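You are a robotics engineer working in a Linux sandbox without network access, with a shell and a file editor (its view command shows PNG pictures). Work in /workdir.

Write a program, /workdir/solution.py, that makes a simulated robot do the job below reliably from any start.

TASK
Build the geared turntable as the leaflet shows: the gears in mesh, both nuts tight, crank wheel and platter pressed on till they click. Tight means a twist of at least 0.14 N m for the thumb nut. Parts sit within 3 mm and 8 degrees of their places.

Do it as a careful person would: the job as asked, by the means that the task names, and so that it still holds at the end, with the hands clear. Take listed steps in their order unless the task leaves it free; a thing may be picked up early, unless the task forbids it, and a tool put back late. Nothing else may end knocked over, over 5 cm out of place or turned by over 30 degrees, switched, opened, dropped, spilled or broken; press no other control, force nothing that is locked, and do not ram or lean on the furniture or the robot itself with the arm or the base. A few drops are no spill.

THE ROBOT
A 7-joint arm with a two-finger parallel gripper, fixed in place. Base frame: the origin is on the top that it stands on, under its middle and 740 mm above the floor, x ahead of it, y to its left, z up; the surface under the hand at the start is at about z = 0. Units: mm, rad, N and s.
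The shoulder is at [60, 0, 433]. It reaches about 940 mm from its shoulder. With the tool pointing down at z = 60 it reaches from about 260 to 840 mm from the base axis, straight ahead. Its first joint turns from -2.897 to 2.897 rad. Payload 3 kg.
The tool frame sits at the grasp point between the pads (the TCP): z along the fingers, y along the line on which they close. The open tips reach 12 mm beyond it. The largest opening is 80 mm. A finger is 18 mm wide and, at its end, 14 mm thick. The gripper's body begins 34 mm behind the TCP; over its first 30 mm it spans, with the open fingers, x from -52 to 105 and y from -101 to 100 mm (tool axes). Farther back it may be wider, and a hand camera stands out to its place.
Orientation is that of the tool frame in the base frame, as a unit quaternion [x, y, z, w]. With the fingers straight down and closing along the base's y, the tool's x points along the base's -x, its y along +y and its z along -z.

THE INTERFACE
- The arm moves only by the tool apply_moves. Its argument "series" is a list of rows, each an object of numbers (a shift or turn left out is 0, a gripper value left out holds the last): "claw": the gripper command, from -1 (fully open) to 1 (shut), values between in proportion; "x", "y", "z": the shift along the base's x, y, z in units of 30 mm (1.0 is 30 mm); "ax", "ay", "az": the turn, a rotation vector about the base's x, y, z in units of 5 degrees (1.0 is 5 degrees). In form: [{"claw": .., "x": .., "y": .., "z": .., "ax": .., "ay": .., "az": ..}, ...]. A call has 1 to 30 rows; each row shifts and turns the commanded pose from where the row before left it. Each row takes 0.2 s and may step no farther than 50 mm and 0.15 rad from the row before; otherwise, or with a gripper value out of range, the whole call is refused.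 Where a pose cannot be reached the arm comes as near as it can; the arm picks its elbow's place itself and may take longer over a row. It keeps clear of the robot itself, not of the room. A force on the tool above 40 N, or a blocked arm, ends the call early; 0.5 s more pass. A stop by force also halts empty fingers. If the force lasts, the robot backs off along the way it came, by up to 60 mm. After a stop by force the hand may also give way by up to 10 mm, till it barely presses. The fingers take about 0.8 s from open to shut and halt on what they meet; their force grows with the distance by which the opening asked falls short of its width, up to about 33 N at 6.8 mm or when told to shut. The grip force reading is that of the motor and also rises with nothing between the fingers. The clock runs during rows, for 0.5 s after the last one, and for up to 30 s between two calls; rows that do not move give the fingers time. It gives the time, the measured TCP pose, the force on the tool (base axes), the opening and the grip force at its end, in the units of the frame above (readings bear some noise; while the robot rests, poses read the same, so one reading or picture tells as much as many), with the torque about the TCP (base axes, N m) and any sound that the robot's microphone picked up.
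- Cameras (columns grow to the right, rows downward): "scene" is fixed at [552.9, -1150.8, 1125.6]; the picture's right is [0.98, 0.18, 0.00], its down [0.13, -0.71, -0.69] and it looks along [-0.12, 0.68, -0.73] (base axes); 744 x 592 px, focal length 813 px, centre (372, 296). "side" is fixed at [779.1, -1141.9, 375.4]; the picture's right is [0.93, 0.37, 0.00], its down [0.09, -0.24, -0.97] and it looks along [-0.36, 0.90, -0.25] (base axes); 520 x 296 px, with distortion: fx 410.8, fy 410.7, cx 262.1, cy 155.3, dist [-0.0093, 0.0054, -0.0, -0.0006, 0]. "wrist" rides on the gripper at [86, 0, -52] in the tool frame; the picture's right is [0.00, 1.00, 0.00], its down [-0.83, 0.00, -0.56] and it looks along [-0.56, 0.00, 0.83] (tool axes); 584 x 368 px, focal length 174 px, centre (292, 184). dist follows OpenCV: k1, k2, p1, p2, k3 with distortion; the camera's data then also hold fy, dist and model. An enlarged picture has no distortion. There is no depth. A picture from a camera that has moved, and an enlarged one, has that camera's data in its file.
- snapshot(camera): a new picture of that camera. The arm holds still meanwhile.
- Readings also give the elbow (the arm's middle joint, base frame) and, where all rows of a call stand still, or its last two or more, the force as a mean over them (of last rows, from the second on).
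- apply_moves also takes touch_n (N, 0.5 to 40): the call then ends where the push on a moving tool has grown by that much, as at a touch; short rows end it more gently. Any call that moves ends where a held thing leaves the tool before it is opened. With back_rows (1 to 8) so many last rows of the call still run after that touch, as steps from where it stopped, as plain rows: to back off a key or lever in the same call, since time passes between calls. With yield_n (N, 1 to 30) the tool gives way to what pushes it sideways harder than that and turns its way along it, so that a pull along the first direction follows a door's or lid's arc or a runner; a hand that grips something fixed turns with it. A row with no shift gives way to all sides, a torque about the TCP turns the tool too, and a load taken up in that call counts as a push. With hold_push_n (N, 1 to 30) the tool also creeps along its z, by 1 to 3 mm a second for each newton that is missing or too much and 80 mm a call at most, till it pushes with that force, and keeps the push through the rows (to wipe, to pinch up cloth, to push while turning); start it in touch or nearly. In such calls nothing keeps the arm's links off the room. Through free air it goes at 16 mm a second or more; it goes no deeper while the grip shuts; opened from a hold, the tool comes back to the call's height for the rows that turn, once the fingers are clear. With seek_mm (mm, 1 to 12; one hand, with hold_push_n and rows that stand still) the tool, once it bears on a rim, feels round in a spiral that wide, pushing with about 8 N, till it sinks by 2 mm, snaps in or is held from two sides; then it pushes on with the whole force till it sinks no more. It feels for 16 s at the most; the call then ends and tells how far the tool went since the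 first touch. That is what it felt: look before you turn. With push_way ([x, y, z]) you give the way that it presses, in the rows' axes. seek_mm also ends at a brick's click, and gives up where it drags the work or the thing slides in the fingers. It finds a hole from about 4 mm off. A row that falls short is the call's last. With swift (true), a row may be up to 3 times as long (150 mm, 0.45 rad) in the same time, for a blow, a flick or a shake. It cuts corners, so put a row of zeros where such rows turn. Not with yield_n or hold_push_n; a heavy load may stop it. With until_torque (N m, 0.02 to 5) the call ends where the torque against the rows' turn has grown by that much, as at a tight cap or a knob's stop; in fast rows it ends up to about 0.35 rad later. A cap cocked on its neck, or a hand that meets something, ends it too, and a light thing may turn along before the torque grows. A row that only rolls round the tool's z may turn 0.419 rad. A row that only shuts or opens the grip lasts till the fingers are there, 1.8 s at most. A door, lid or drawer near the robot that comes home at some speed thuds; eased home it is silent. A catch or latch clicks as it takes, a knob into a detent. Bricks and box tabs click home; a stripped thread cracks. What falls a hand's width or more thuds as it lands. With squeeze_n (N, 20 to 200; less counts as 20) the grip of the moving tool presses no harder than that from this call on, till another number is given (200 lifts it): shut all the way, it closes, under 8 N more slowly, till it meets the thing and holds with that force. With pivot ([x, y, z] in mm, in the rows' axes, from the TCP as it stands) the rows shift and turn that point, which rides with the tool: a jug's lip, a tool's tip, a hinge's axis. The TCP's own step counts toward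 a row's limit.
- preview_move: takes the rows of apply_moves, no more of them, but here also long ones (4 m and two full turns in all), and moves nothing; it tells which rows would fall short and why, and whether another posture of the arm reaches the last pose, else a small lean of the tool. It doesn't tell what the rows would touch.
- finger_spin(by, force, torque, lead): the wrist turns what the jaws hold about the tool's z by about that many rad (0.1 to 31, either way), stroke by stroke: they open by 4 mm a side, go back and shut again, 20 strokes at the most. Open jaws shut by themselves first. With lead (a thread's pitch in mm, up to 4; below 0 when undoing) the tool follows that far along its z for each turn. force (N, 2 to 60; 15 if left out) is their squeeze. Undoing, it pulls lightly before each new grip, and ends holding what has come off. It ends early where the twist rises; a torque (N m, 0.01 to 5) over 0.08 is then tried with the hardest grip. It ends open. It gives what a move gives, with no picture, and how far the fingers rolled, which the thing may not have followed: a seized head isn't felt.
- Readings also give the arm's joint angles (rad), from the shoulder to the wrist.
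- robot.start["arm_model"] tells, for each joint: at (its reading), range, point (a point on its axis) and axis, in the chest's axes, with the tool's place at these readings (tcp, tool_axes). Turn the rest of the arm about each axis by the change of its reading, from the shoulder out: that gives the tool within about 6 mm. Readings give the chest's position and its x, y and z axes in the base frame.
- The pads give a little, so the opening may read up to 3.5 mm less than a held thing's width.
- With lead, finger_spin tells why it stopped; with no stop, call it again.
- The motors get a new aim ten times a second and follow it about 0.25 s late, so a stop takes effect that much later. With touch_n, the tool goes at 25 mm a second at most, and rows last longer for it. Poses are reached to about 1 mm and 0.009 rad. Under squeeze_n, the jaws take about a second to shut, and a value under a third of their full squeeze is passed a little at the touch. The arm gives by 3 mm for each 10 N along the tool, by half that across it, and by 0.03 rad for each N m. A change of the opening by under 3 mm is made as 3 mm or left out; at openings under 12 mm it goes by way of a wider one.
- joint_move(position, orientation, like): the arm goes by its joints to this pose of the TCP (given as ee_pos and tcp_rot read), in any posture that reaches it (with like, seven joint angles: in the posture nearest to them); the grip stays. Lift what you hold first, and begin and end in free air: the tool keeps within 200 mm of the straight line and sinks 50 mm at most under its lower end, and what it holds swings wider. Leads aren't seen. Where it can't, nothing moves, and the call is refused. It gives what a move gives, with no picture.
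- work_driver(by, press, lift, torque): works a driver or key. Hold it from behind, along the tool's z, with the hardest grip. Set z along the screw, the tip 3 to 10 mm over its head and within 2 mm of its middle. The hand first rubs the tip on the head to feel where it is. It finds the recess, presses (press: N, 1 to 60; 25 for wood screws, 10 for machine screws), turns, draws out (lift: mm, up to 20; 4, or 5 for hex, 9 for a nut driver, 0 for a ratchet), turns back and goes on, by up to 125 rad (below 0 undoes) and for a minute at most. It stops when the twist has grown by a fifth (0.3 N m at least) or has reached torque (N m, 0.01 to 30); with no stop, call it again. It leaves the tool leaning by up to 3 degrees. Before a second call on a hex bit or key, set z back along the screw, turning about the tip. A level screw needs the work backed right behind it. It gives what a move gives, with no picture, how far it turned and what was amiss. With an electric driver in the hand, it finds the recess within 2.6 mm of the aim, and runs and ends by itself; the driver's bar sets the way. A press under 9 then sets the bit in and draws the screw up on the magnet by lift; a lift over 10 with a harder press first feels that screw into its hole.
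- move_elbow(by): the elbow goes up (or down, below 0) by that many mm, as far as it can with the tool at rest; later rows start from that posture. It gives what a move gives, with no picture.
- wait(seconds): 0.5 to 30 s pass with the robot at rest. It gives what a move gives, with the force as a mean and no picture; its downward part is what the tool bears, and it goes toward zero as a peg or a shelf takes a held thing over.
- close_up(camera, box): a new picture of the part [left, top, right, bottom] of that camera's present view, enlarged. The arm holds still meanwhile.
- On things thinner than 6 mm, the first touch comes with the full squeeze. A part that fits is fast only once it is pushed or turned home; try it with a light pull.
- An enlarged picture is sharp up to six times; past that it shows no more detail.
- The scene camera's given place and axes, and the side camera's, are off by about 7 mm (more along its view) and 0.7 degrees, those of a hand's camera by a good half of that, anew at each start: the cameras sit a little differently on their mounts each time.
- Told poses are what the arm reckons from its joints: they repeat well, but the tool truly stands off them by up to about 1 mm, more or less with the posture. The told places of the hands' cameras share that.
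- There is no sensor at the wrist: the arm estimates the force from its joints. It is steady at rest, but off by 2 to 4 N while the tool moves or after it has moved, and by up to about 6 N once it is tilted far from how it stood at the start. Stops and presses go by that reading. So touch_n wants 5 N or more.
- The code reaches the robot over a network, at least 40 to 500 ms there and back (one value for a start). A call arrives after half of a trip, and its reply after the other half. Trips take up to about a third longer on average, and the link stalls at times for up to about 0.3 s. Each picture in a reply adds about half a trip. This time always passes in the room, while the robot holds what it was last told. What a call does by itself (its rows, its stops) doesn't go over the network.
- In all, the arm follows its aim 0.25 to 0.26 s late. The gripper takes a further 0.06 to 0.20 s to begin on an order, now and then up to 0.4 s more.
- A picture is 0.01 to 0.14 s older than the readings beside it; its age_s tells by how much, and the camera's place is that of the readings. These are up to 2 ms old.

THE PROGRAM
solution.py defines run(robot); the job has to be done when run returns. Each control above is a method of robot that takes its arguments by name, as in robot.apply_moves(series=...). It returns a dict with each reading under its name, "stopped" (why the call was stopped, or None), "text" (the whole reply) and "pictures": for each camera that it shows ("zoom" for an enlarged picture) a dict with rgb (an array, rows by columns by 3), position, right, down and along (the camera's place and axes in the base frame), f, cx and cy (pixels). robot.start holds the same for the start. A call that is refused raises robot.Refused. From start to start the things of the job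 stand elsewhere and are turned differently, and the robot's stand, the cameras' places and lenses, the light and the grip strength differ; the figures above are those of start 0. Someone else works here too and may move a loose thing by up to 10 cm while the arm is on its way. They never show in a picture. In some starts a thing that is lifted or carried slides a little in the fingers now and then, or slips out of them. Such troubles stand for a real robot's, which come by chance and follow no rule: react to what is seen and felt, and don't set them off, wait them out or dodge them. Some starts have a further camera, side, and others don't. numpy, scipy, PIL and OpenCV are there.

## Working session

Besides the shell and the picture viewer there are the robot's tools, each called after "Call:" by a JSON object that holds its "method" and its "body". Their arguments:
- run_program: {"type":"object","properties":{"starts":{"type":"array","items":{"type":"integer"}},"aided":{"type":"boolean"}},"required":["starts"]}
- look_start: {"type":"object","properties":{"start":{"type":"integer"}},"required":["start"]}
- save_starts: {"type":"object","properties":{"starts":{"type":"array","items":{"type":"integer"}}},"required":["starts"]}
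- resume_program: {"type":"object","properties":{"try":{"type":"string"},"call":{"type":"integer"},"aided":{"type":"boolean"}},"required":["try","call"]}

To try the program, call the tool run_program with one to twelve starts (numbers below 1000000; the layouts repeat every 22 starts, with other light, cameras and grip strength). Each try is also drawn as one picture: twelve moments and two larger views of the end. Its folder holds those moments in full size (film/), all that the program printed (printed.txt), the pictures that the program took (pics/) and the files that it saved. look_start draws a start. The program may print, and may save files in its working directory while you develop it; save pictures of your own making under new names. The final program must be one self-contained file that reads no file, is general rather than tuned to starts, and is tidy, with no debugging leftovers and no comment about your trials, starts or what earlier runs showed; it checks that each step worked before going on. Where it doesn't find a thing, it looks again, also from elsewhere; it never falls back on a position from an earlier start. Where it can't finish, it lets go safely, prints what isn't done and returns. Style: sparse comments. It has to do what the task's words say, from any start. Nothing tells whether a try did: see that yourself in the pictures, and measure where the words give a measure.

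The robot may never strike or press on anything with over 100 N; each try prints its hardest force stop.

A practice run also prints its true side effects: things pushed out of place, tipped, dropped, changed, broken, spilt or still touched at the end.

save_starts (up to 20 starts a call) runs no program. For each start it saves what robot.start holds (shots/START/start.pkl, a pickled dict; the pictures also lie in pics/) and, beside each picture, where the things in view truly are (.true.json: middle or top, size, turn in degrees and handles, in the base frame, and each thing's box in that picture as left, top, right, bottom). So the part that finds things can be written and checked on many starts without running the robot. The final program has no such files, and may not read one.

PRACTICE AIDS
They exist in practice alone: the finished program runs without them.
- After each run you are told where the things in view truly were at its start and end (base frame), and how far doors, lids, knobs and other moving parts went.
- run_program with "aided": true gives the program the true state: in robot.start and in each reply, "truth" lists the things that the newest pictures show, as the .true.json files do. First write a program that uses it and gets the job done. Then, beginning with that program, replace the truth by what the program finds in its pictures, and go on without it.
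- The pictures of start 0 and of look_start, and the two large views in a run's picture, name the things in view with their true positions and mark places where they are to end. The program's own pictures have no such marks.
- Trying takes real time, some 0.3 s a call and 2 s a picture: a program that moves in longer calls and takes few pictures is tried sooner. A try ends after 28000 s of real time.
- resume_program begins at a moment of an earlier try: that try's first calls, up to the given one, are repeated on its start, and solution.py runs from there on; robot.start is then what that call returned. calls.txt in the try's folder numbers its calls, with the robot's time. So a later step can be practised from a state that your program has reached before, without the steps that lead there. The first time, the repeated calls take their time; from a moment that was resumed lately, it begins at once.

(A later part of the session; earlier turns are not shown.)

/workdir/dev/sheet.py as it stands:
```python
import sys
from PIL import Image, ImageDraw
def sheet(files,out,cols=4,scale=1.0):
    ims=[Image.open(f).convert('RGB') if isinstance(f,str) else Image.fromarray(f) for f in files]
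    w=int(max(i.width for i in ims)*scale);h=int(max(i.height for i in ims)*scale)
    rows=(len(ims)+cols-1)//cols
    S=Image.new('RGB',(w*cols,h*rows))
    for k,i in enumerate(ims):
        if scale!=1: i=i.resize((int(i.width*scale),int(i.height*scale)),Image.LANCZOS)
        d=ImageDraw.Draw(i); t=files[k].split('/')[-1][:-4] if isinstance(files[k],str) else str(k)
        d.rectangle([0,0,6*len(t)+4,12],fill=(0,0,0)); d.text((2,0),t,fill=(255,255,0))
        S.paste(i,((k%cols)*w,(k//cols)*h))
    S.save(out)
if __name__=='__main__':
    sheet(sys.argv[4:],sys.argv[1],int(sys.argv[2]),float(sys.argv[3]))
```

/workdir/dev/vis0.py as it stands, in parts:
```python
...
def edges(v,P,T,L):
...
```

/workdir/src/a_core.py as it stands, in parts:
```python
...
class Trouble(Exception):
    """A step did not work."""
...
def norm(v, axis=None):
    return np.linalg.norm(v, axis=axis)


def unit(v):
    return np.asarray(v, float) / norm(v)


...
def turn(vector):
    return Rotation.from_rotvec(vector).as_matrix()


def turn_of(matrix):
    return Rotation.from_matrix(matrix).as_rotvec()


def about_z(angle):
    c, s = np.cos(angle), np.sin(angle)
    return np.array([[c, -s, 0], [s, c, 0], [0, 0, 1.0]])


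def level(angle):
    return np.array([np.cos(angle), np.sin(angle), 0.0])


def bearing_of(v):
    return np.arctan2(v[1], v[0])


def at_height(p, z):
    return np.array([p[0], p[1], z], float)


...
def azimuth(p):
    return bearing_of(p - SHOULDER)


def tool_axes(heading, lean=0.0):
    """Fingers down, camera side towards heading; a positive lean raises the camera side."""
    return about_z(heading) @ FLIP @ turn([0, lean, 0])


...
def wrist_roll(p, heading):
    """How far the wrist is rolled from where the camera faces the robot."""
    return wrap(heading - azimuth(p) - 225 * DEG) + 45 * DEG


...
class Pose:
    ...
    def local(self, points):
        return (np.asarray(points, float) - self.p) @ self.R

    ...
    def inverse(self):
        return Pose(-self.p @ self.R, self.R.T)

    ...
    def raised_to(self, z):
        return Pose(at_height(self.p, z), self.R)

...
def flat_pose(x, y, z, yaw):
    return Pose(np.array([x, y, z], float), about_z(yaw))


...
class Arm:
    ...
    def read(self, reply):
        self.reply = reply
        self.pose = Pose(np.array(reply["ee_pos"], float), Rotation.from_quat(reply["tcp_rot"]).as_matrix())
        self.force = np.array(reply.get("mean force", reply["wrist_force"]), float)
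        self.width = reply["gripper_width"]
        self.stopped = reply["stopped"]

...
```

View /workdir/pics/a.png

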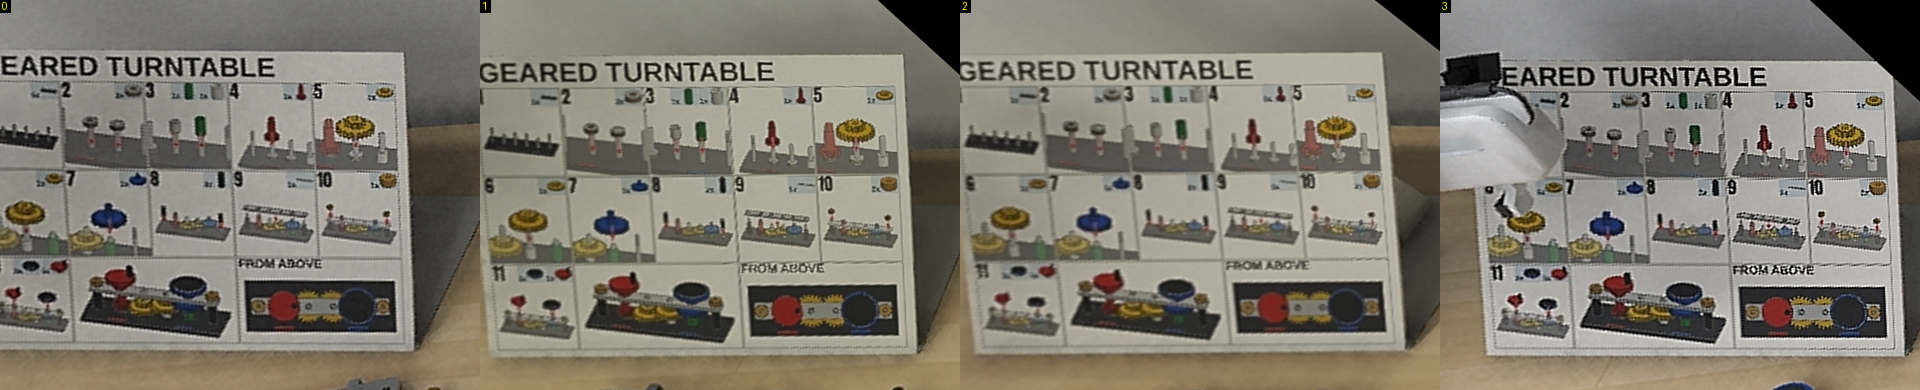

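```bash
cd /workdir; cat > src/b_view.py <<'E'


# ---------------------------------------------------------------- pictures

WRIST_MOUNT = Pose(np.array([86.3, 0.0, -52.0]),
                   np.array([[0, -0.8271, -0.5621], [1, 0, 0], [0, -0.5621, 0.8271]]))


class View:
    """A picture with the pose of its camera (axes: right, down, along)."""

    def __init__(self, picture, camera, tool=None):
        self.rgb = picture["rgb"]
        self.f = picture["f"]
        self.centre = np.array([picture["cx"], picture["cy"]]) - 0.5
        self.size = np.array(self.rgb.shape[1::-1])
        self.camera, self.tool = camera, tool
        self.smooth = cv2.GaussianBlur(self.rgb.astype(np.float32), (0, 0), 0.8)

    def project(self, points):
        d = self.camera.local(points)
        return d[..., :2] / np.maximum(d[..., 2:], 1.0) * self.f + self.centre

    def on_plane(self, pixels, z):
        uv = (np.asarray(pixels, float) - self.centre) / self.f
        ray = np.concatenate([uv, np.ones(uv.shape[:-1] + (1,))], -1) @ self.camera.R.T
        return self.camera.p + ray * ((z - self.camera.p[2]) / np.minimum(ray[..., 2:], -0.02))

    def shows(self, points, margin=0):
        uv = self.project(points)
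        return np.all((uv >= margin) & (uv <= self.size - 1 - margin), axis=-1)

    def scale(self, point):
        """Pixels per mm at that point."""
        return self.f / max(self.camera.local(point)[2], 1.0)


def sample(image, pixels):
    """Values of an image at any array of pixel places; zero outside."""
    flat = pixels.reshape(-1, 2).astype(np.float32)
    grid = np.pad(flat, ((0, -len(flat) % 1024), (0, 0))).reshape(-1, 1024, 2)
    values = cv2.remap(image, grid[..., 0], grid[..., 1], cv2.INTER_LINEAR)
    return values.reshape((-1,) + image.shape[2:])[:len(flat)].reshape(pixels.shape[:-1] + image.shape[2:])


def fixed_view(picture):
    u, _, vt = np.linalg.svd(np.array([picture[k] for k in ("right", "down", "along")]).T)
    return View(picture, Pose(np.array(picture["position"], float), u @ vt))


def tints(view):
    """Per pixel: red over green, blue over green and brightness, all as logarithms."""
    r, g, b = np.log(view.smooth + 10).transpose(2, 0, 1)
    return np.dstack([r - g, b - g, (r + g + b) / 3])


def wood_tint(tint):
    """The tint of the table top: the commonest of the wooden ones."""
    t = tint[::3, ::3].reshape(-1, 3)
    wooden = t[(t[:, 0] - t[:, 1] > 0.24) & (t[:, 0] - t[:, 1] < 0.85) & (t[:, 0] > 0) & (t[:, 0] < 0.4) & (t[:, 2] > 3.9)]
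    if len(wooden) < 50:
        return np.array([0.15, -0.27, 5.1])
    middle = np.median(wooden, axis=0)
    for _ in range(3):
        near = wooden[norm((wooden - middle) * [1, 1, 0.2], axis=1) < 0.1]
        middle = np.median(near, axis=0) if len(near) else middle
    return middle


def ramp(x, low, high):
    return np.clip((x - low) / (high - low), 0, 1).astype(np.float32)


def colours(view):
    """Soft masks of the kit's colours, judged against the table top in the same picture."""
    if not hasattr(view, "masks"):
        tint = tints(view)
        u, v, light = (tint - wood_tint(tint)).transpose(2, 0, 1)
        red = ramp(u, 0.3, 0.55) * ramp(u + v, 0.0, 0.3)
        green = ramp(u, -0.3, -0.5) * ramp(v, 0.3, 0.15)
        blue = ramp(v, 0.42, 0.62)
        gold = ramp(v, -0.2, -0.4) * (1 - red) * (1 - green)
        plain = (1 - red) * (1 - green) * (1 - blue) * (1 - gold)
        dark = ramp(light, -0.6, -0.95) * plain
        grey = ramp(v - u, 0.17, 0.3) * plain * (1 - dark)
        view.masks = dict(red=red, green=green, blue=blue, gold=gold, dark=dark, grey=grey,
                          wood=np.clip(plain - dark - grey, 0, 1), light=light.astype(np.float32))
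    return view.masks
E
cat > src/c_site.py <<'E'


# ---------------------------------------------------------------- base and leaflet

PLATE_TOP = 10.0
MARKS = {"red": np.array([-54.75, -34.5, PLATE_TOP]), "blue": np.array([54.75, -34.5, PLATE_TOP])}


def patch(x0, x1, y0, y1, z, step):
    x, y = np.meshgrid(np.arange(x0 + step / 2, x1, step), np.arange(y0 + step / 2, y1, step))
    return np.stack([x.ravel(), y.ravel(), np.full(x.size, z)], 1)


def frame_around(a, b, z, step):
    """Points on the outline of a rectangle with half sides a and b."""
    x, y = np.arange(-a, a, step), np.arange(-b, b, step)
    return np.array([(u, s * b, z) for u in x for s in (-1, 1)] + [(s * a, u, z) for u in y for s in (-1, 1)], float)


def blobs(mask, least=4):
    """Pixel lists of the connected patches of a soft mask."""
    count, labels, stats, _ = cv2.connectedComponentsWithStats((mask > 0.5).astype(np.uint8))
    found = []
    for k in range(1, count):
        x, y, w, h, area = stats[k]
        if area >= least:
            found.append(np.argwhere(labels[y:y + h, x:x + w] == k)[:, ::-1] + (x, y))
    return found


def mark_places(view, colour):
    """Middles of the patches that have the size and shape of a mark on the plate."""
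    places = []
    for pixels in blobs(colours(view)[colour]):
        points = view.on_plane(pixels, PLATE_TOP)
        (x, y), sides, _ = cv2.minAreaRect(points[:, :2].astype(np.float32))
        if 18 < max(sides) < 40 and min(sides) < 13:
            places.append(np.array([x, y, PLATE_TOP]))
    return places


def find_base(view):
    """The base's pose, from its two marks on a dark plate that has table all round it."""
    masks = colours(view)
    plate, around = patch(-104, 104, -28, 34, PLATE_TOP, 8), frame_around(124, 54, 0, 8)
    best, best_score = None, 1.0
    for red, blue in itertools.product(mark_places(view, "red"), mark_places(view, "blue")):
        if abs(norm(blue - red) - 109.5) < 12:
            R = about_z(bearing_of(blue - red))
            pose = Pose(at_height((red + blue) / 2 + R @ [0, 34.5, 0], 0), R)
            dull = masks["dark"] + masks["grey"] * (masks["light"] < -0.2)
            score = sample(dull, view.project(pose(plate))).mean() + sample(masks["wood"], view.project(pose(around))).mean()
            if score > best_score:
                best, best_score = pose, score
    return best
E
cat > dev/build.py <<'E'
import sys,glob
s=''.join(open(f).read() for f in sorted(glob.glob('/workdir/src/*.py')))
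open('/workdir/dev/lib.py','w').write(s)
for f in sys.argv[1:]: s+='\n\n'+open(f).read()
open('/workdir/solution.py','w').write(s)
E
python3 dev/build.py; cat > dev/t1.py <<'E'
import sys; sys.path.insert(0,'dev')
from lib import *
import pickle,json
from sheet import sheet
np.set_printoptions(precision=2,suppress=True,linewidth=200)
def paint(v):
    m=colours(v);o=np.zeros(v.rgb.shape)
    for k,c in dict(red=(255,0,0),green=(0,255,0),blue=(0,0,255),gold=(255,255,0),dark=(0,0,0),grey=(255,255,255),wood=(120,90,60)).items(): o+=m[k][...,None]*c
    return o.clip(0,255).astype(np.uint8)
if __name__=='__main__':
  ims=[]
  for s in range(22):
    st=pickle.load(open(f'shots/{s}/start.pkl','rb'))
    T=json.load(open(f'shots/{s}/pics/000_scene.true.json'))['things']
    v=fixed_view(st['pictures']['scene']);b=find_base(v)
    rel=np.array([b.local(t['centre']) for t in T if t['name']!='leaflet']) if b else np.zeros((1,3))
    print(s,wood_tint(tints(v)),b and (b.p,round(b.yaw/DEG)),[(t['centre'],t['yaw']) for t in T if 'base' in t['name']],rel.min(0)[:2],rel.max(0)[:2],[b.local(t['centre']) for t in T if t['name']=='leaflet' and b], 'dist' in st['pictures']['scene'])
    if s in(1,2,17,19): ims.append(paint(v))
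  sheet(ims,'pics/a.png',2)
E
python3 dev/t1.py
```

```text
0 [ 0.12 -0.23  4.93] (array([ 456.23, -203.44,    0.  ]), -45) [] [-254.54 -218.67] [369.02 136.56] [array([-29.03, 309.07, 133.  ])] False
1 [ 0.12 -0.27  5.  ] (array([ 519.17, -203.13,    0.  ]), -44) [([516.0, -191.0, 32.0], -45.0)] [-416.45 -222.13] [341.93 217.19] [] False
2 [ 0.11 -0.25  4.61] (array([543.02, 241.86,   0.  ]), -135) [] [-244.13 -133.99] [390.42 185.09] [] False
3 [ 0.12 -0.24  4.98] (array([ 512.1 , -181.13,    0.  ]), -45) [([516.0, -191.0, 32.0], -45.0)] [-334.8  -183.09] [341.81 132.04] [] False
4 [ 0.13 -0.24  5.04] (array([ 533.53, -206.27,    0.  ]), -45) [] [-356.47 -245.8 ] [255.94 126.6 ] [] False
5 [ 0.09 -0.22  4.88] (array([487.82, 130.26,   0.  ]), 1) [([500.0, 130.0, 32.0], 0.0)] [-322.3  -199.94] [342.11 178.08] [] False
6 [ 0.09 -0.21  5.  ] (array([538.93, 239.37,   0.  ]), 1) [([550.0, 230.0, 32.0], 0.0)] [-310.83 -237.09] [275.09 118.55] [] False
7 [ 0.12 -0.22  5.22] (array([339.18, 451.93,   0.  ]), -135) [([339.0, 438.0, 32.0], -135.0)] [-279.59 -199.26] [359.01 188.51] [] False
8 [ 0.09 -0.2   5.06] (array([471.71, 290.04,   0.  ]), -134) [] [-331.15 -170.04] [312.23 226.69] [] False
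9 [ 0.15 -0.24  5.33] (array([544.82, 167.09,   0.  ]), 180) [([550.0, 170.0, 32.0], 180.0)] [-311.66 -220.98] [346.85 156.13] [] False
10 [ 0.11 -0.29  5.02] (array([491.36, 221.86,   0.  ]), 0) [] [-227.25 -178.66] [334.53 182.77] [array([-20.74, 322.25, 133.  ])] False
11 [ 0.11 -0.24  5.04] (array([452.55, 230.24,   0.  ]), 1) [([450.0, 230.0, 32.0], 0.0)] [-224.59 -216.91] [296.44 219.83] [] False
12 [ 0.11 -0.2   5.09] (array([177.57, 467.97,   0.  ]), 89) [] [-311.72 -232.35] [322.6  144.59] [array([ 79.44, 323.47, 133.  ])] False
13 [ 0.12 -0.24  5.12] (array([465.07, 188.18,   0.  ]), 0) [([450.0, 180.0, 32.0], 0.0)] [-271.94 -201.82] [312.12 164.92] [] False
14 [ 0.09 -0.22  4.98] (array([ 518.49, -188.01,    0.  ]), -46) [([516.0, -191.0, 32.0], -45.0)] [-246.5  -232.32] [309.95 161.36] [] False
15 [ 0.07 -0.22  4.8 ] (array([ 483.97, -177.93,    0.  ]), -45) [] [-342.07 -226.03] [332.2 172.6] [array([-121.09,  317.05,  133.  ])] False
16 [ 0.11 -0.22  4.99] (array([161.83, 486.59,   0.  ]), 45) [] [-298.14 -230.67] [386.31 131.07] [] False
17 [ 0.23 -0.28  4.98] (array([483.06, 202.13,   0.  ]), -1) [([500.0, 180.0, 32.0], 0.0)] [-221.14 -213.15] [331.3  172.87] [] False
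18 [ 0.07 -0.22  5.03] (array([499.08, 231.56,   0.  ]), 1) [] [-363.22 -178.18] [327.11 156.82] [] False
19 [ 0.07 -0.21  4.86] (array([564.27, 231.7 ,   0.  ]), -1) [] [-313.89 -251.69] [295.8  178.89] [array([-115.73,  310.31,  133.  ])] False
20 [ 0.12 -0.27  5.05] (array([449.99, 223.91,   0.  ]), 0) [] [-343.25 -207.99] [375.99 137.78] [array([-60.73, 300.56, 133.  ])] False
21 [ 0.12 -0.24  5.1 ] (array([433.75, 241.41,   0.  ]), 0) [] [-257.2 -205.8] [363.12 152.  ] [] False
```

View /workdir/pics/a.png

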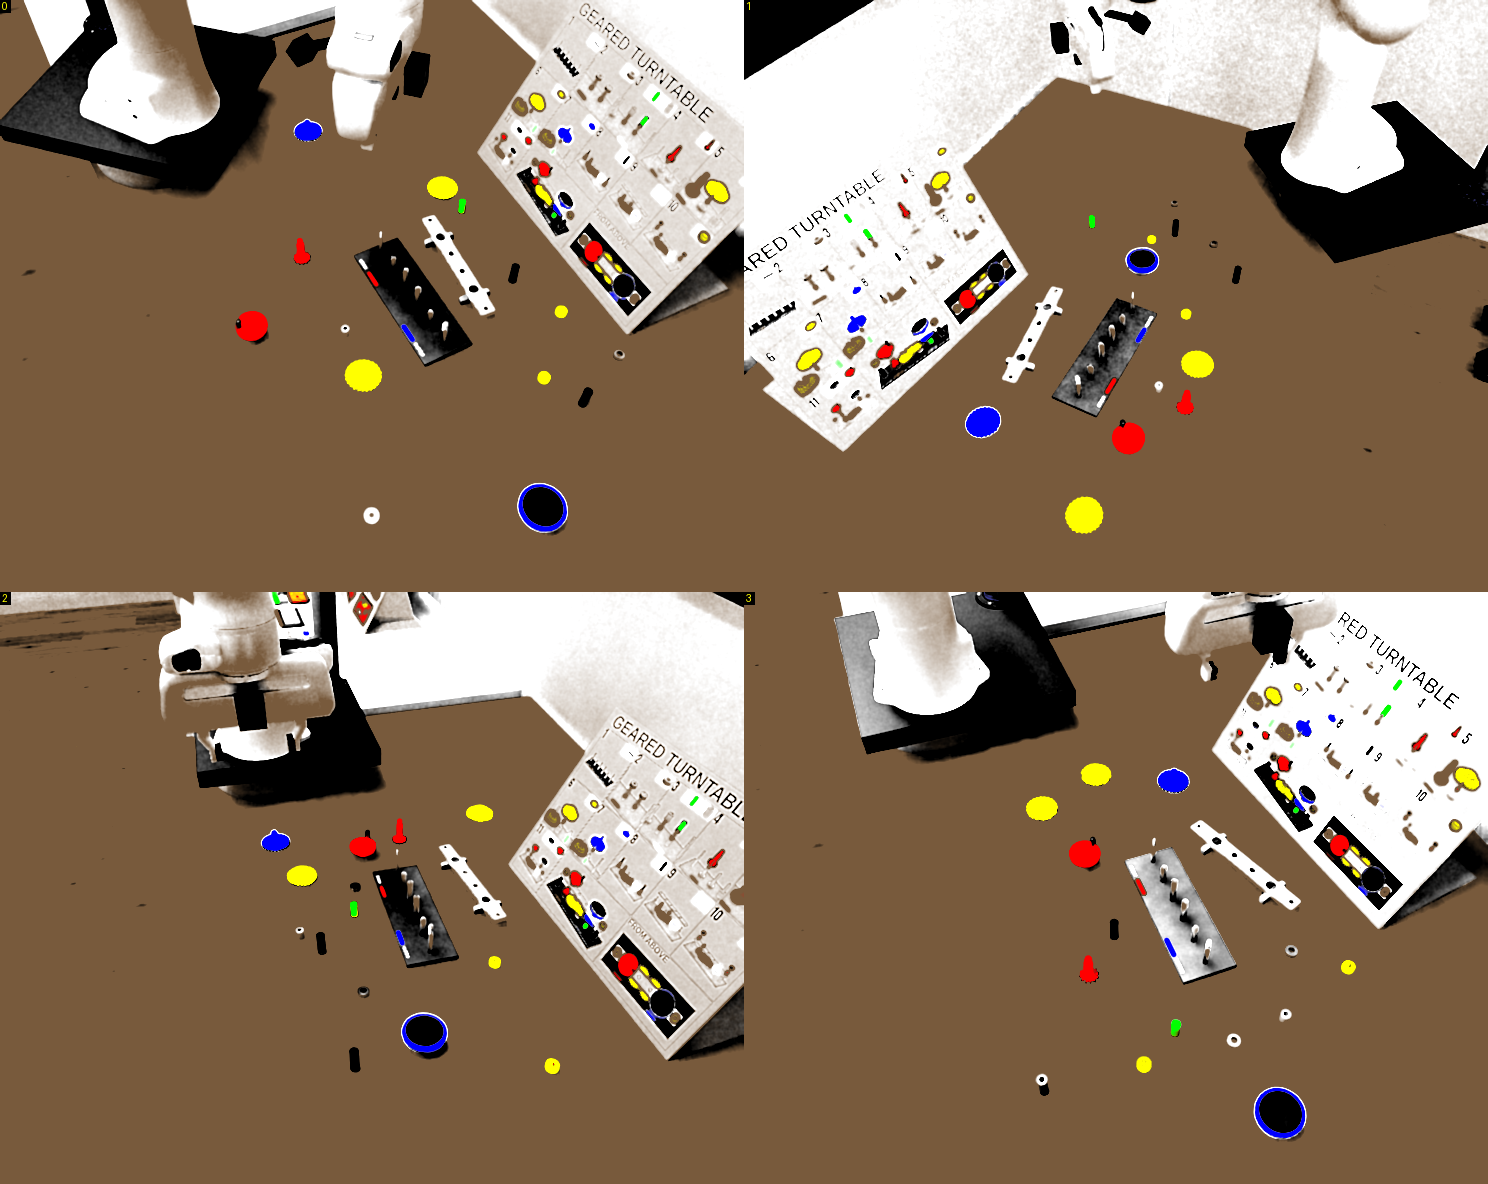

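```bash
cd /workdir; cat >> src/b_view.py <<'E'


class Eyes:
    """Takes pictures; the hand camera's mount is corrected once it has been calibrated."""

    def __init__(self, robot, arm):
        self.robot, self.arm = robot, arm
        self.mount = WRIST_MOUNT
        self.wrist = View(robot.start["pictures"]["wrist"], None)
        self.fixed = {name: fixed_view(p) for name, p in robot.start["pictures"].items() if name != "wrist"}

    def enlarge(self, name, whole, points):
        low, high = np.zeros(2), whole.size
        if points is not None:
            uv = whole.project(points) + 0.5
            low, high = np.clip(uv.min(0), 0, whole.size), np.clip(uv.max(0), 0, whole.size)
            half = np.maximum(high - low, whole.size / 6) / 2
            middle = np.clip((low + high) / 2, half, whole.size - half)
            low, high = middle - half, middle + half
        box = [int(round(v)) for v in (*low, *high)]
        return self.robot.close_up(camera=name, box=box)["pictures"]["zoom"]

    def look(self, points=None):
        """A picture from the hand that holds these points."""
        self.wrist.camera = self.arm.pose @ self.mount
        return View(self.enlarge("wrist", self.wrist, points), self.wrist.camera, self.arm.pose)

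    def look_from(self, name, points=None):
        return fixed_view(self.enlarge(name, self.fixed[name], points))


def box_around(p, radius, low, high):
    return np.array([(p[0] + radius * np.cos(a), p[1] + radius * np.sin(a), z)
                     for a in np.arange(8) * PI / 4 for z in (low, high)])


# ---------------------------------------------------------------- edges

def circle(radius, z, x=0.0, count=None):
    """Edge samples: each row holds a point and the edge's direction there."""
    a = np.linspace(0, 2 * PI, count or int(np.clip(5 * radius, 16, 72)), endpoint=False)
    c, s, o = np.cos(a), np.sin(a), np.zeros_like(a)
    return np.stack([x + radius * c, radius * s, z + o, -s, c, o], 1)


def polygon(corners, step, margin=0.2):
    rows = []
    for a, b in zip(corners, np.roll(corners, -1, 0)):
        length = norm(b - a)
        inset = min(margin, 1.5 / length)
        count = int(max(1, round(length / step)))
        rows += [np.r_[a + s * (b - a), unit(b - a)] for s in (np.linspace(inset, 1 - inset, count) if count > 1 else [0.5])]
    return np.array(rows)


def rectangle(middle, a, b, step):
    return polygon(middle + np.array([(-a, -b, 0), (a, -b, 0), (a, b, 0), (-a, b, 0)]), step)


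def moved(edges, pose):
    return np.hstack([pose(edges[:, :3]), edges[:, 3:] @ pose.R.T])


def image_edges(view, edges):
    """Pixel places and unit normals of edge samples."""
    uv = view.project(edges[..., :3])
    t = view.project(edges[..., :3] + 0.05 * edges[..., 3:]) - uv
    t /= np.maximum(norm(t, axis=-1)[..., None], 1e-9)
    return uv, np.stack([t[..., 1], -t[..., 0]], -1)


def grain(view):
    if not hasattr(view, "noise"):
        view.noise = float(np.median(norm(np.diff(view.smooth[::2], axis=1), axis=2))) + 0.15
    return view.noise


def nearest_edges(view, edges, reach):
    """Searches across each edge sample; gives the places found, the normals and which ones are sound."""
    uv, n = image_edges(view, edges)
    offsets = np.arange(-reach - 1, reach + 1.01, 0.5)
    line = uv[:, None] + n[:, None] * offsets[None, :, None]
    profile = sum(sample(view.smooth, line + k * n[:, None, ::-1] * (1, -1)) for k in (-1.5, 0, 1.5)) / 3
    slope, offsets = norm(profile[:, 2:] - profile[:, :-2], axis=2), offsets[1:-1]
    peak = (slope[:, 1:-1] >= slope[:, :-2]) & (slope[:, 1:-1] > slope[:, 2:])
    merit = np.sqrt(slope[:, 1:-1]) * peak * np.exp(-0.5 * (offsets[1:-1] / reach) ** 2)
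    i, k = np.arange(len(uv)), np.argmax(merit, 1) + 1
    a, b, c = slope[i, k - 1], slope[i, k], slope[i, k + 1]
    offset = offsets[k] + 0.25 * np.clip((a - c) / np.minimum(a - 2 * b + c, -1e-6), -1, 1)
    sound = peak[i, k - 1] & (b > 2 * grain(view)) & view.shows(edges[:, :3], reach + 3)
    return uv + n * offset[:, None], n, sound
E
cat >> src/c_site.py <<'E'


POSTS = [(-92.75, 63.8), (-54.75, 43.0), (-18.25, 55.0), (18.25, 55.0), (54.75, 43.0), (92.75, 63.8)]
MARK_EDGES = np.vstack([rectangle(middle, 15, 2.5, 2.0) for middle in MARKS.values()])
TIP_EDGES = np.vstack([circle(2.0 if abs(x) > 90 else 2.5, z, x, 12) for x, z in POSTS])


def calibrate(views, base):
    """Solves for the hand camera's mount and the base's pose from several views of the base."""
    def unpack(x):
        mount = WRIST_MOUNT @ Pose(x[:3], turn(x[3:6]))
        for view in views:
            view.camera = view.tool @ mount
        return mount, flat_pose(*x[6:])

    def solve(misses, x):
        def residuals(y):
            return np.r_[misses(unpack(y)[1]), y[:3] / 8, y[3:6] / 0.015, y[8] / 3]
        return least_squares(residuals, x, loss="cauchy", f_scale=0.8, x_scale="jac").x

    x = np.r_[np.zeros(6), base.p, base.yaw]
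    unpack(x)
    seen = [(view, MARKS[colour], view.project(place)) for view in views for colour in MARKS
            for place in mark_places(view, colour)
            if norm(place - base(MARKS[colour])) < 22 and view.shows(box_around(place, 17, 10, 10)[[0, 4, 8, 12]]).all()]
    if len(seen) < 5:
        raise Trouble("the base's marks are not seen")
    x = solve(lambda pose: np.concatenate([(v.project(pose(p)) - uv) / 4 for v, p, uv in seen]), x)
    both = np.vstack([MARK_EDGES, TIP_EDGES])
    for model, reach in ((MARK_EDGES, 5), (MARK_EDGES, 3), (both, 4), (both, 2.5), (both, 2)):
        pose = unpack(x)[1]
        found = [nearest_edges(view, moved(model, pose), reach) for view in views]

        def misses(pose):
            points = pose(model[:, :3])
            return np.concatenate([((v.project(points) - q) * n).sum(1)[ok] for v, (q, n, ok) in zip(views, found)])
        x = solve(misses, x)
    mount, base = unpack(x)
    if np.median(abs(misses(base))) > 0.8 or norm(x[:3]) > 15:
        raise Trouble("the hand camera's calibration does not fit")
    return mount, base
E
cat > dev/collect.py <<'E'
import pickle
SAVED=[]
def keep(tag,v,**k):
    SAVED.append(dict(tag=tag,rgb=cv2.imencode('.png',v.rgb)[1],f=v.f,cx=v.centre[0]+.5,cy=v.centre[1]+.5,tool=None if v.tool is None else (v.tool.p,v.tool.R),cam=(v.camera.p,v.camera.R),**k)); return v
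def run(robot):
    np.set_printoptions(precision=2,suppress=True,linewidth=200)
    arm=Arm(robot);eyes=Eyes(robot,arm)
    T=robot.start['truth']
    base=find_base(keep('scene',eyes.look_from('scene')))
    def go(pose,**k):
        ok=arm.line(pose,rest=2,**k); e=arm.pose.p-pose.p
        print('go',pose.p,e,arm.reply['joint angles'],arm.stopped or '')
    def vantage(p,z,lean=-20*DEG):
        az=azimuth(p);r=np.clip(norm((p-SHOULDER)[:2])+20,340,690)
        return Pose(at_height(SHOULDER+r*level(az),z),tool_axes(az+PI,lean))
    go(arm.pose.raised_to(330))
    for x in (-210,210,0):
        go(vantage(base([x,-20,0]),310))
        keep('whole',eyes.look())
        if x:
            for dx in(-105,105):
                for y in(-135,115):
                    keep('cell',eyes.look(base(np.array([(x+dx+a,y+b,0) for a in(-135,135) for b in(-155,155)]))))
            for t in T:
                if t['size'][0]<21 and abs(base.local(t['centre'])[0]-x)<210: keep('spot',eyes.look(box_around(t['centre'],20,0,35)),thing=t)
    v=keep('base',eyes.look(box_around(base.p,140,0,60)));base=find_base(v)
    keep('leaflet',eyes.look(base([(a,b,z) for a in(-340,340) for b,z in((150,0),(380,265))])))
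    home=base.yaw if abs(wrist_roll(base.p,base.yaw))<PI/2 else base.yaw+PI
    views=[]
    for dh,z,lean,off in [(0,170,0,-20),(0,115,-20,20),(-70,110,0,0),(70,110,0,0),(140,120,0,0),(0,125,20,-30)]:
        h=home+dh*DEG
        go(Pose(at_height(base.p+off*level(h),z),tool_axes(h,lean*DEG)))
        for x in(-55,55): views.append(keep('cal',eyes.look(base([(x+a,b,z) for a in(-45,45) for b,z in((-42,10),(0,64))]))))
    eyes.mount,base=calibrate(views,base)
    print('CAL',(WRIST_MOUNT.inverse()@eyes.mount).p,turn_of((WRIST_MOUNT.inverse()@eyes.mount).R)*1e3,base.p,base.yaw/DEG,[t for t in T if 'base' in t['name']])
    for t in T:
        p=np.array(t['centre'],float)
        if t['name'] in('leaflet','turntable base','parts rest') or base.local(p)[1]>170: continue
        az=azimuth(p);r=np.clip(norm((p-SHOULDER)[:2]),270,750)
        go(Pose(at_height(SHOULDER+r*level(az),110),tool_axes(az+PI)))
        keep('near',eyes.look(box_around(p,t['size'][0]/2+10,0,t['foot_top_z'][1])),thing=t)
    pickle.dump(dict(views=SAVED,truth=T,base=(base.p,base.R),mount=(eyes.mount.p,eyes.mount.R)),open('data.pkl','wb'))
E
python3 dev/build.py dev/collect.py
```

```text
(no output)
```

Call:
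{"method": "run_program", "body": {"starts": [2,15,17,19], "aided": true}}

```text
start 2: the program crashed; ended at 17 s after 25 calls; force stops 0; side effects: none; picture: runs/009_start2/film.png
truly, at the start (base frame, mm): thrust bearing middle [313.0, -81.0, 4.0], turned -108.0 degrees; bridge pillar middle [344.0, 0.0, 18.0], turned 110.0 degrees; thrust bearing middle [285.0, 50.0, 4.0], turned -83.0 degrees; bridge pillar middle [286.0, 146.0, 18.0], turned -153.0 degrees; short spacer middle [497.0, 315.0, 8.0], turned -12.0 degrees; long spacer middle [486.0, -74.0, 13.0], turned -139.0 degrees; drive gear middle [470.0, 358.0, 24.0], turned -82.0 degrees; double gear middle [662.0, 469.0, 9.0], turned -55.0 degrees; double gear middle [422.0, 291.0, 9.0], turned -47.0 degrees; platter gear middle [764.0, 286.0, 15.0], turned -3.0 degrees; gear bridge middle [653.0, 154.0, 15.0], turned -127.0 degrees; thumb nut middle [392.0, 3.0, 6.0], turned -45.0 degrees; thumb nut middle [400.0, 191.0, 6.0], turned 145.0 degrees; crank wheel middle [570.0, 386.0, 20.0], turned -77.0 degrees; platter middle [431.0, 58.0, 10.0], turned 2.0 degrees; parts rest middle [653.0, 154.0, 6.0], turned -127.0 degrees
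truly, at the end (base frame, mm): bridge pillar middle [344.0, 0.0, 18.0], turned 110.0 degrees; thrust bearing middle [285.0, 50.0, 4.0], turned -83.0 degrees; bridge pillar middle [286.0, 146.0, 18.0], turned -153.0 degrees; short spacer middle [497.0, 315.0, 8.0], turned -12.0 degrees; long spacer middle [486.0, -74.0, 13.0], turned -139.0 degrees; drive gear middle [470.0, 358.0, 24.0], turned -82.0 degrees; double gear middle [662.0, 469.0, 9.0], turned -55.0 degrees; double gear middle [422.0, 291.0, 9.0], turned -47.0 degrees; platter gear middle [764.0, 286.0, 15.0], turned -3.0 degrees; gear bridge middle [653.0, 154.0, 15.0], turned -127.0 degrees; thumb nut middle [400.0, 191.0, 6.0], turned 145.0 degrees; crank wheel middle [570.0, 386.0, 20.0], turned -77.0 degrees; platter middle [431.0, 58.0, 10.0], turned 2.0 degrees; turntable base middle [552.0, 226.0, 32.0], turned -135.0 degrees; parts rest middle [653.0, 154.0, 6.0], turned -127.0 degrees; leaflet middle [856.0, 67.0, 133.0], turned -143.0 degrees
go [ 465.4 -136.8  330. ] [0.1 0.1 0.3] [-0.316, -0.208, -0.01, 2.59, -0.003, 0.759, -0.323] 
go [637.96 376.91 310.  ] [0.44 0.39 0.4 ] [0.305, 0.445, 0.281, 1.918, -0.244, 0.454, 0.166] 
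go [398.27 115.25 310.  ] [ 0.63 -0.35  0.9 ] [0.108, -0.499, 0.361, 3.03, 0.504, 0.262, -0.333] 
go [546.55 265.7  310.  ] [ 0.85 -0.4   0.9 ] [-0.112, 0.113, 0.588, 2.426, -0.202, 0.278, 0.154] 
Traceback (most recent call last):
  File "solution.py", line 506, in run
    keep('leaflet',eyes.look(base([(a,b,z) for a in(-340,340) for b,z in((150,0),(380,265))])))
                             ~~~~^^^^^^^^^^^^^^^^^^^^^^^^^^^^^^^^^^^^^^^^^^^^^^^^^^^^^^^^^^^^
TypeError: 'NoneType' object is not callable

start 15: the program crashed; ended at 18 s after 25 calls; force stops 0; side effects: none; picture: runs/009_start15/film.png
truly, at the start (base frame, mm): thrust bearing middle [596.0, -278.0, 4.0], turned 88.0 degrees; bridge pillar middle [760.0, -352.0, 18.0], turned 137.0 degrees; thrust bearing middle [701.0, -431.0, 4.0], turned 23.0 degrees; bridge pillar middle [368.0, -260.0, 18.0], turned 138.0 degrees; short spacer middle [438.0, -283.0, 8.0], turned 126.0 degrees; long spacer middle [395.0, -233.0, 13.0], turned 146.0 degrees; drive gear middle [368.0, 113.0, 24.0], turned 42.0 degrees; double gear middle [239.0, -254.0, 9.0], turned -93.0 degrees; double gear middle [300.0, -163.0, 9.0], turned 21.0 degrees; platter gear middle [249.0, 71.0, 15.0], turned 15.0 degrees; gear bridge middle [630.0, -169.0, 15.0], turned -51.0 degrees; thumb nut middle [659.0, -108.0, 6.0], turned 30.0 degrees; thumb nut middle [481.0, -453.0, 6.0], turned 32.0 degrees; crank wheel middle [392.0, 35.0, 20.0], turned -129.0 degrees; platter middle [427.0, -385.0, 10.0], turned -72.0 degrees; leaflet middle [620.0, 133.0, 133.0], turned -46.0 degrees
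truly, at the end (base frame, mm): thrust bearing middle [596.0, -278.0, 4.0], turned 88.0 degrees; bridge pillar middle [760.0, -352.0, 18.0], turned 137.0 degrees; thrust bearing middle [701.0, -431.0, 4.0], turned 23.0 degrees; bridge pillar middle [368.0, -260.0, 18.0], turned 138.0 degrees; short spacer middle [438.0, -283.0, 8.0], turned 126.0 degrees; long spacer middle [395.0, -233.0, 13.0], turned 146.0 degrees; drive gear middle [368.0, 113.0, 24.0], turned 42.0 degrees; double gear middle [239.0, -254.0, 9.0], turned -93.0 degrees; double gear middle [300.0, -163.0, 9.0], turned 21.0 degrees; platter gear middle [249.0, 71.0, 15.0], turned 15.0 degrees; gear bridge middle [630.0, -169.0, 15.0], turned -51.0 degrees; thumb nut middle [659.0, -108.0, 6.0], turned 30.0 degrees; thumb nut middle [481.0, -453.0, 6.0], turned 32.0 degrees; crank wheel middle [392.0, 35.0, 20.0], turned -129.0 degrees; platter middle [427.0, -385.0, 10.0], turned -72.0 degrees; turntable base middle [481.0, -156.0, 32.0], turned -45.0 degrees
go [493.1  62.6 330. ] [0.3 0.1 0. ] [0.094, -0.178, 0.051, 2.559, 0.012, 0.759, 0.134] 
go [395.37 -55.92 310.  ] [ 0.03 -0.08  0.7 ] [0.316, -0.653, -0.738, 3.032, -0.953, 0.429, 0.62] 
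go [ 635.91 -350.54  310.  ] [-0.51  0.54  0.1 ] [1.861, -0.529, -2.375, 1.955, -0.679, 0.522, 0.445] 
go [ 488.23 -200.34  310.  ] [-0.13  0.24  0.4 ] [1.689, 0.222, -2.026, 2.665, 0.628, 0.271, -0.457] 
Traceback (most recent call last):
  File "solution.py", line 506, in run
    keep('leaflet',eyes.look(base([(a,b,z) for a in(-340,340) for b,z in((150,0),(380,265))])))
                             ~~~~^^^^^^^^^^^^^^^^^^^^^^^^^^^^^^^^^^^^^^^^^^^^^^^^^^^^^^^^^^^^
TypeError: 'NoneType' object is not callable

start 17: the program crashed; ended at 19 s after 25 calls; force stops 0; side effects: none; picture: runs/009_start17/film.png
truly, at the start (base frame, mm): thrust bearing middle [416.0, 105.0, 4.0], turned -175.0 degrees; bridge pillar middle [756.0, 34.0, 18.0], turned 43.0 degrees; thrust bearing middle [640.0, 70.0, 4.0], turned 179.0 degrees; bridge pillar middle [546.0, 27.0, 18.0], turned -101.0 degrees; short spacer middle [508.0, 1.0, 8.0], turned 161.0 degrees; long spacer middle [479.0, 90.0, 13.0], turned -100.0 degrees; drive gear middle [305.0, 210.0, 24.0], turned 103.0 degrees; double gear middle [366.0, 24.0, 9.0], turned -72.0 degrees; double gear middle [264.0, 377.0, 9.0], turned -8.0 degrees; platter gear middle [260.0, -9.0, 15.0], turned 161.0 degrees; gear bridge middle [459.0, 289.0, 15.0], turned 8.0 degrees; thumb nut middle [815.0, 271.0, 6.0], turned -51.0 degrees; thumb nut middle [633.0, 265.0, 6.0], turned 132.0 degrees; crank wheel middle [326.0, 138.0, 20.0], turned 135.0 degrees; platter middle [736.0, 130.0, 10.0], turned 22.0 degrees; turntable base middle [500.0, 180.0, 32.0], turned 0.0 degrees
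truly, at the end (base frame, mm): thrust bearing middle [416.0, 105.0, 4.0], turned -175.0 degrees; bridge pillar middle [756.0, 34.0, 18.0], turned 43.0 degrees; thrust bearing middle [640.0, 70.0, 4.0], turned 179.0 degrees; bridge pillar middle [546.0, 27.0, 18.0], turned -101.0 degrees; short spacer middle [508.0, 1.0, 8.0], turned 161.0 degrees; long spacer middle [479.0, 90.0, 13.0], turned -100.0 degrees; drive gear middle [305.0, 210.0, 24.0], turned 103.0 degrees; double gear middle [366.0, 24.0, 9.0], turned -72.0 degrees; double gear middle [264.0, 377.0, 9.0], turned -8.0 degrees; platter gear middle [260.0, -9.0, 15.0], turned 161.0 degrees; gear bridge middle [459.0, 289.0, 15.0], turned 8.0 degrees; thumb nut middle [815.0, 271.0, 6.0], turned -51.0 degrees; thumb nut middle [633.0, 265.0, 6.0], turned 132.0 degrees; crank wheel middle [326.0, 138.0, 20.0], turned 135.0 degrees; platter middle [736.0, 130.0, 10.0], turned 22.0 degrees; turntable base middle [500.0, 180.0, 32.0], turned 0.0 degrees
go [484.3 -24.4 330. ] [-0.4  0.2  0. ] [0.023, -0.216, -0.08, 2.601, -0.026, 0.757, -0.037] 
go [316.8  222.83 310.  ] [-0.4   0.57 -0.2 ] [0.241, -0.648, 0.74, 3.033, 0.963, 0.417, -0.625] 
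go [711.59 185.38 310.  ] [ 0.81 -0.08 -0.7 ] [-0.283, 0.475, 0.578, 1.953, -0.504, 0.475, 0.335] 
go [500.73 190.01 310.  ] [ 0.07 -0.21 -0.3 ] [-0.386, -0.134, 0.848, 2.665, 0.328, 0.227, -0.236] 
Traceback (most recent call last):
  File "solution.py", line 506, in run
    keep('leaflet',eyes.look(base([(a,b,z) for a in(-340,340) for b,z in((150,0),(380,265))])))
                             ~~~~^^^^^^^^^^^^^^^^^^^^^^^^^^^^^^^^^^^^^^^^^^^^^^^^^^^^^^^^^^^^
TypeError: 'NoneType' object is not callable

start 19: the program crashed; ended at 15 s after 25 calls; force stops 0; side effects: none; picture: runs/009_start19/film.png
truly, at the start (base frame, mm): thrust bearing middle [665.0, 350.0, 4.0], turned -137.0 degrees; bridge pillar middle [734.0, -23.0, 18.0], turned -106.0 degrees; thrust bearing middle [756.0, 218.0, 4.0], turned 138.0 degrees; bridge pillar middle [556.0, 132.0, 18.0], turned 180.0 degrees; short spacer middle [750.0, 293.0, 8.0], turned -135.0 degrees; long spacer middle [719.0, 154.0, 13.0], turned -15.0 degrees; drive gear middle [604.0, 79.0, 24.0], turned -130.0 degrees; double gear middle [250.0, 213.0, 9.0], turned -58.0 degrees; double gear middle [292.0, 107.0, 9.0], turned -72.0 degrees; platter gear middle [307.0, 327.0, 15.0], turned -168.0 degrees; gear bridge middle [511.0, 351.0, 15.0], turned 20.0 degrees; thumb nut middle [747.0, 100.0, 6.0], turned -32.0 degrees; thumb nut middle [714.0, 408.0, 6.0], turned 39.0 degrees; crank wheel middle [413.0, 138.0, 20.0], turned 111.0 degrees; platter middle [860.0, 225.0, 10.0], turned 34.0 degrees; leaflet middle [454.0, 544.0, 133.0], turned 9.0 degrees
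truly, at the end (base frame, mm): thrust bearing middle [665.0, 350.0, 4.0], turned -137.0 degrees; bridge pillar middle [734.0, -23.0, 18.0], turned -106.0 degrees; thrust bearing middle [756.0, 218.0, 4.0], turned 138.0 degrees; bridge pillar middle [556.0, 132.0, 18.0], turned 180.0 degrees; short spacer middle [750.0, 293.0, 8.0], turned -135.0 degrees; long spacer middle [719.0, 154.0, 13.0], turned -15.0 degrees; drive gear middle [604.0, 79.0, 24.0], turned -130.0 degrees; double gear middle [250.0, 213.0, 9.0], turned -58.0 degrees; double gear middle [292.0, 107.0, 9.0], turned -72.0 degrees; platter gear middle [307.0, 327.0, 15.0], turned -168.0 degrees; gear bridge middle [511.0, 351.0, 15.0], turned 20.0 degrees; thumb nut middle [747.0, 100.0, 6.0], turned -32.0 degrees; thumb nut middle [714.0, 408.0, 6.0], turned 39.0 degrees; crank wheel middle [413.0, 138.0, 20.0], turned 111.0 degrees; platter middle [860.0, 225.0, 10.0], turned 34.0 degrees; turntable base middle [550.0, 230.0, 32.0], turned 0.0 degrees
go [447.8 336.5 330. ] [-0.1  0.  -0.3] [0.707, 0.033, 0.009, 2.313, 0.0, 0.796, 0.716] 
go [369.96 227.18 310.  ] [-0.36  0.72  0.5 ] [0.7, -0.387, -0.094, 2.969, -0.103, 0.209, 0.073] 
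go [722.43 193.1  310.  ] [ 0.07  1.1  -0.4 ] [0.569, 0.447, -0.291, 1.92, 0.246, 0.45, -0.162] 
go [582.24 219.46 310.  ] [-0.04  1.14  0.3 ] [0.7, 0.127, -0.29, 2.388, 0.112, 0.284, -0.079] 
Traceback (most recent call last):
  File "solution.py", line 506, in run
    keep('leaflet',eyes.look(base([(a,b,z) for a in(-340,340) for b,z in((150,0),(380,265))])))
                             ~~~~^^^^^^^^^^^^^^^^^^^^^^^^^^^^^^^^^^^^^^^^^^^^^^^^^^^^^^^^^^^^
TypeError: 'NoneType' object is not callable
```

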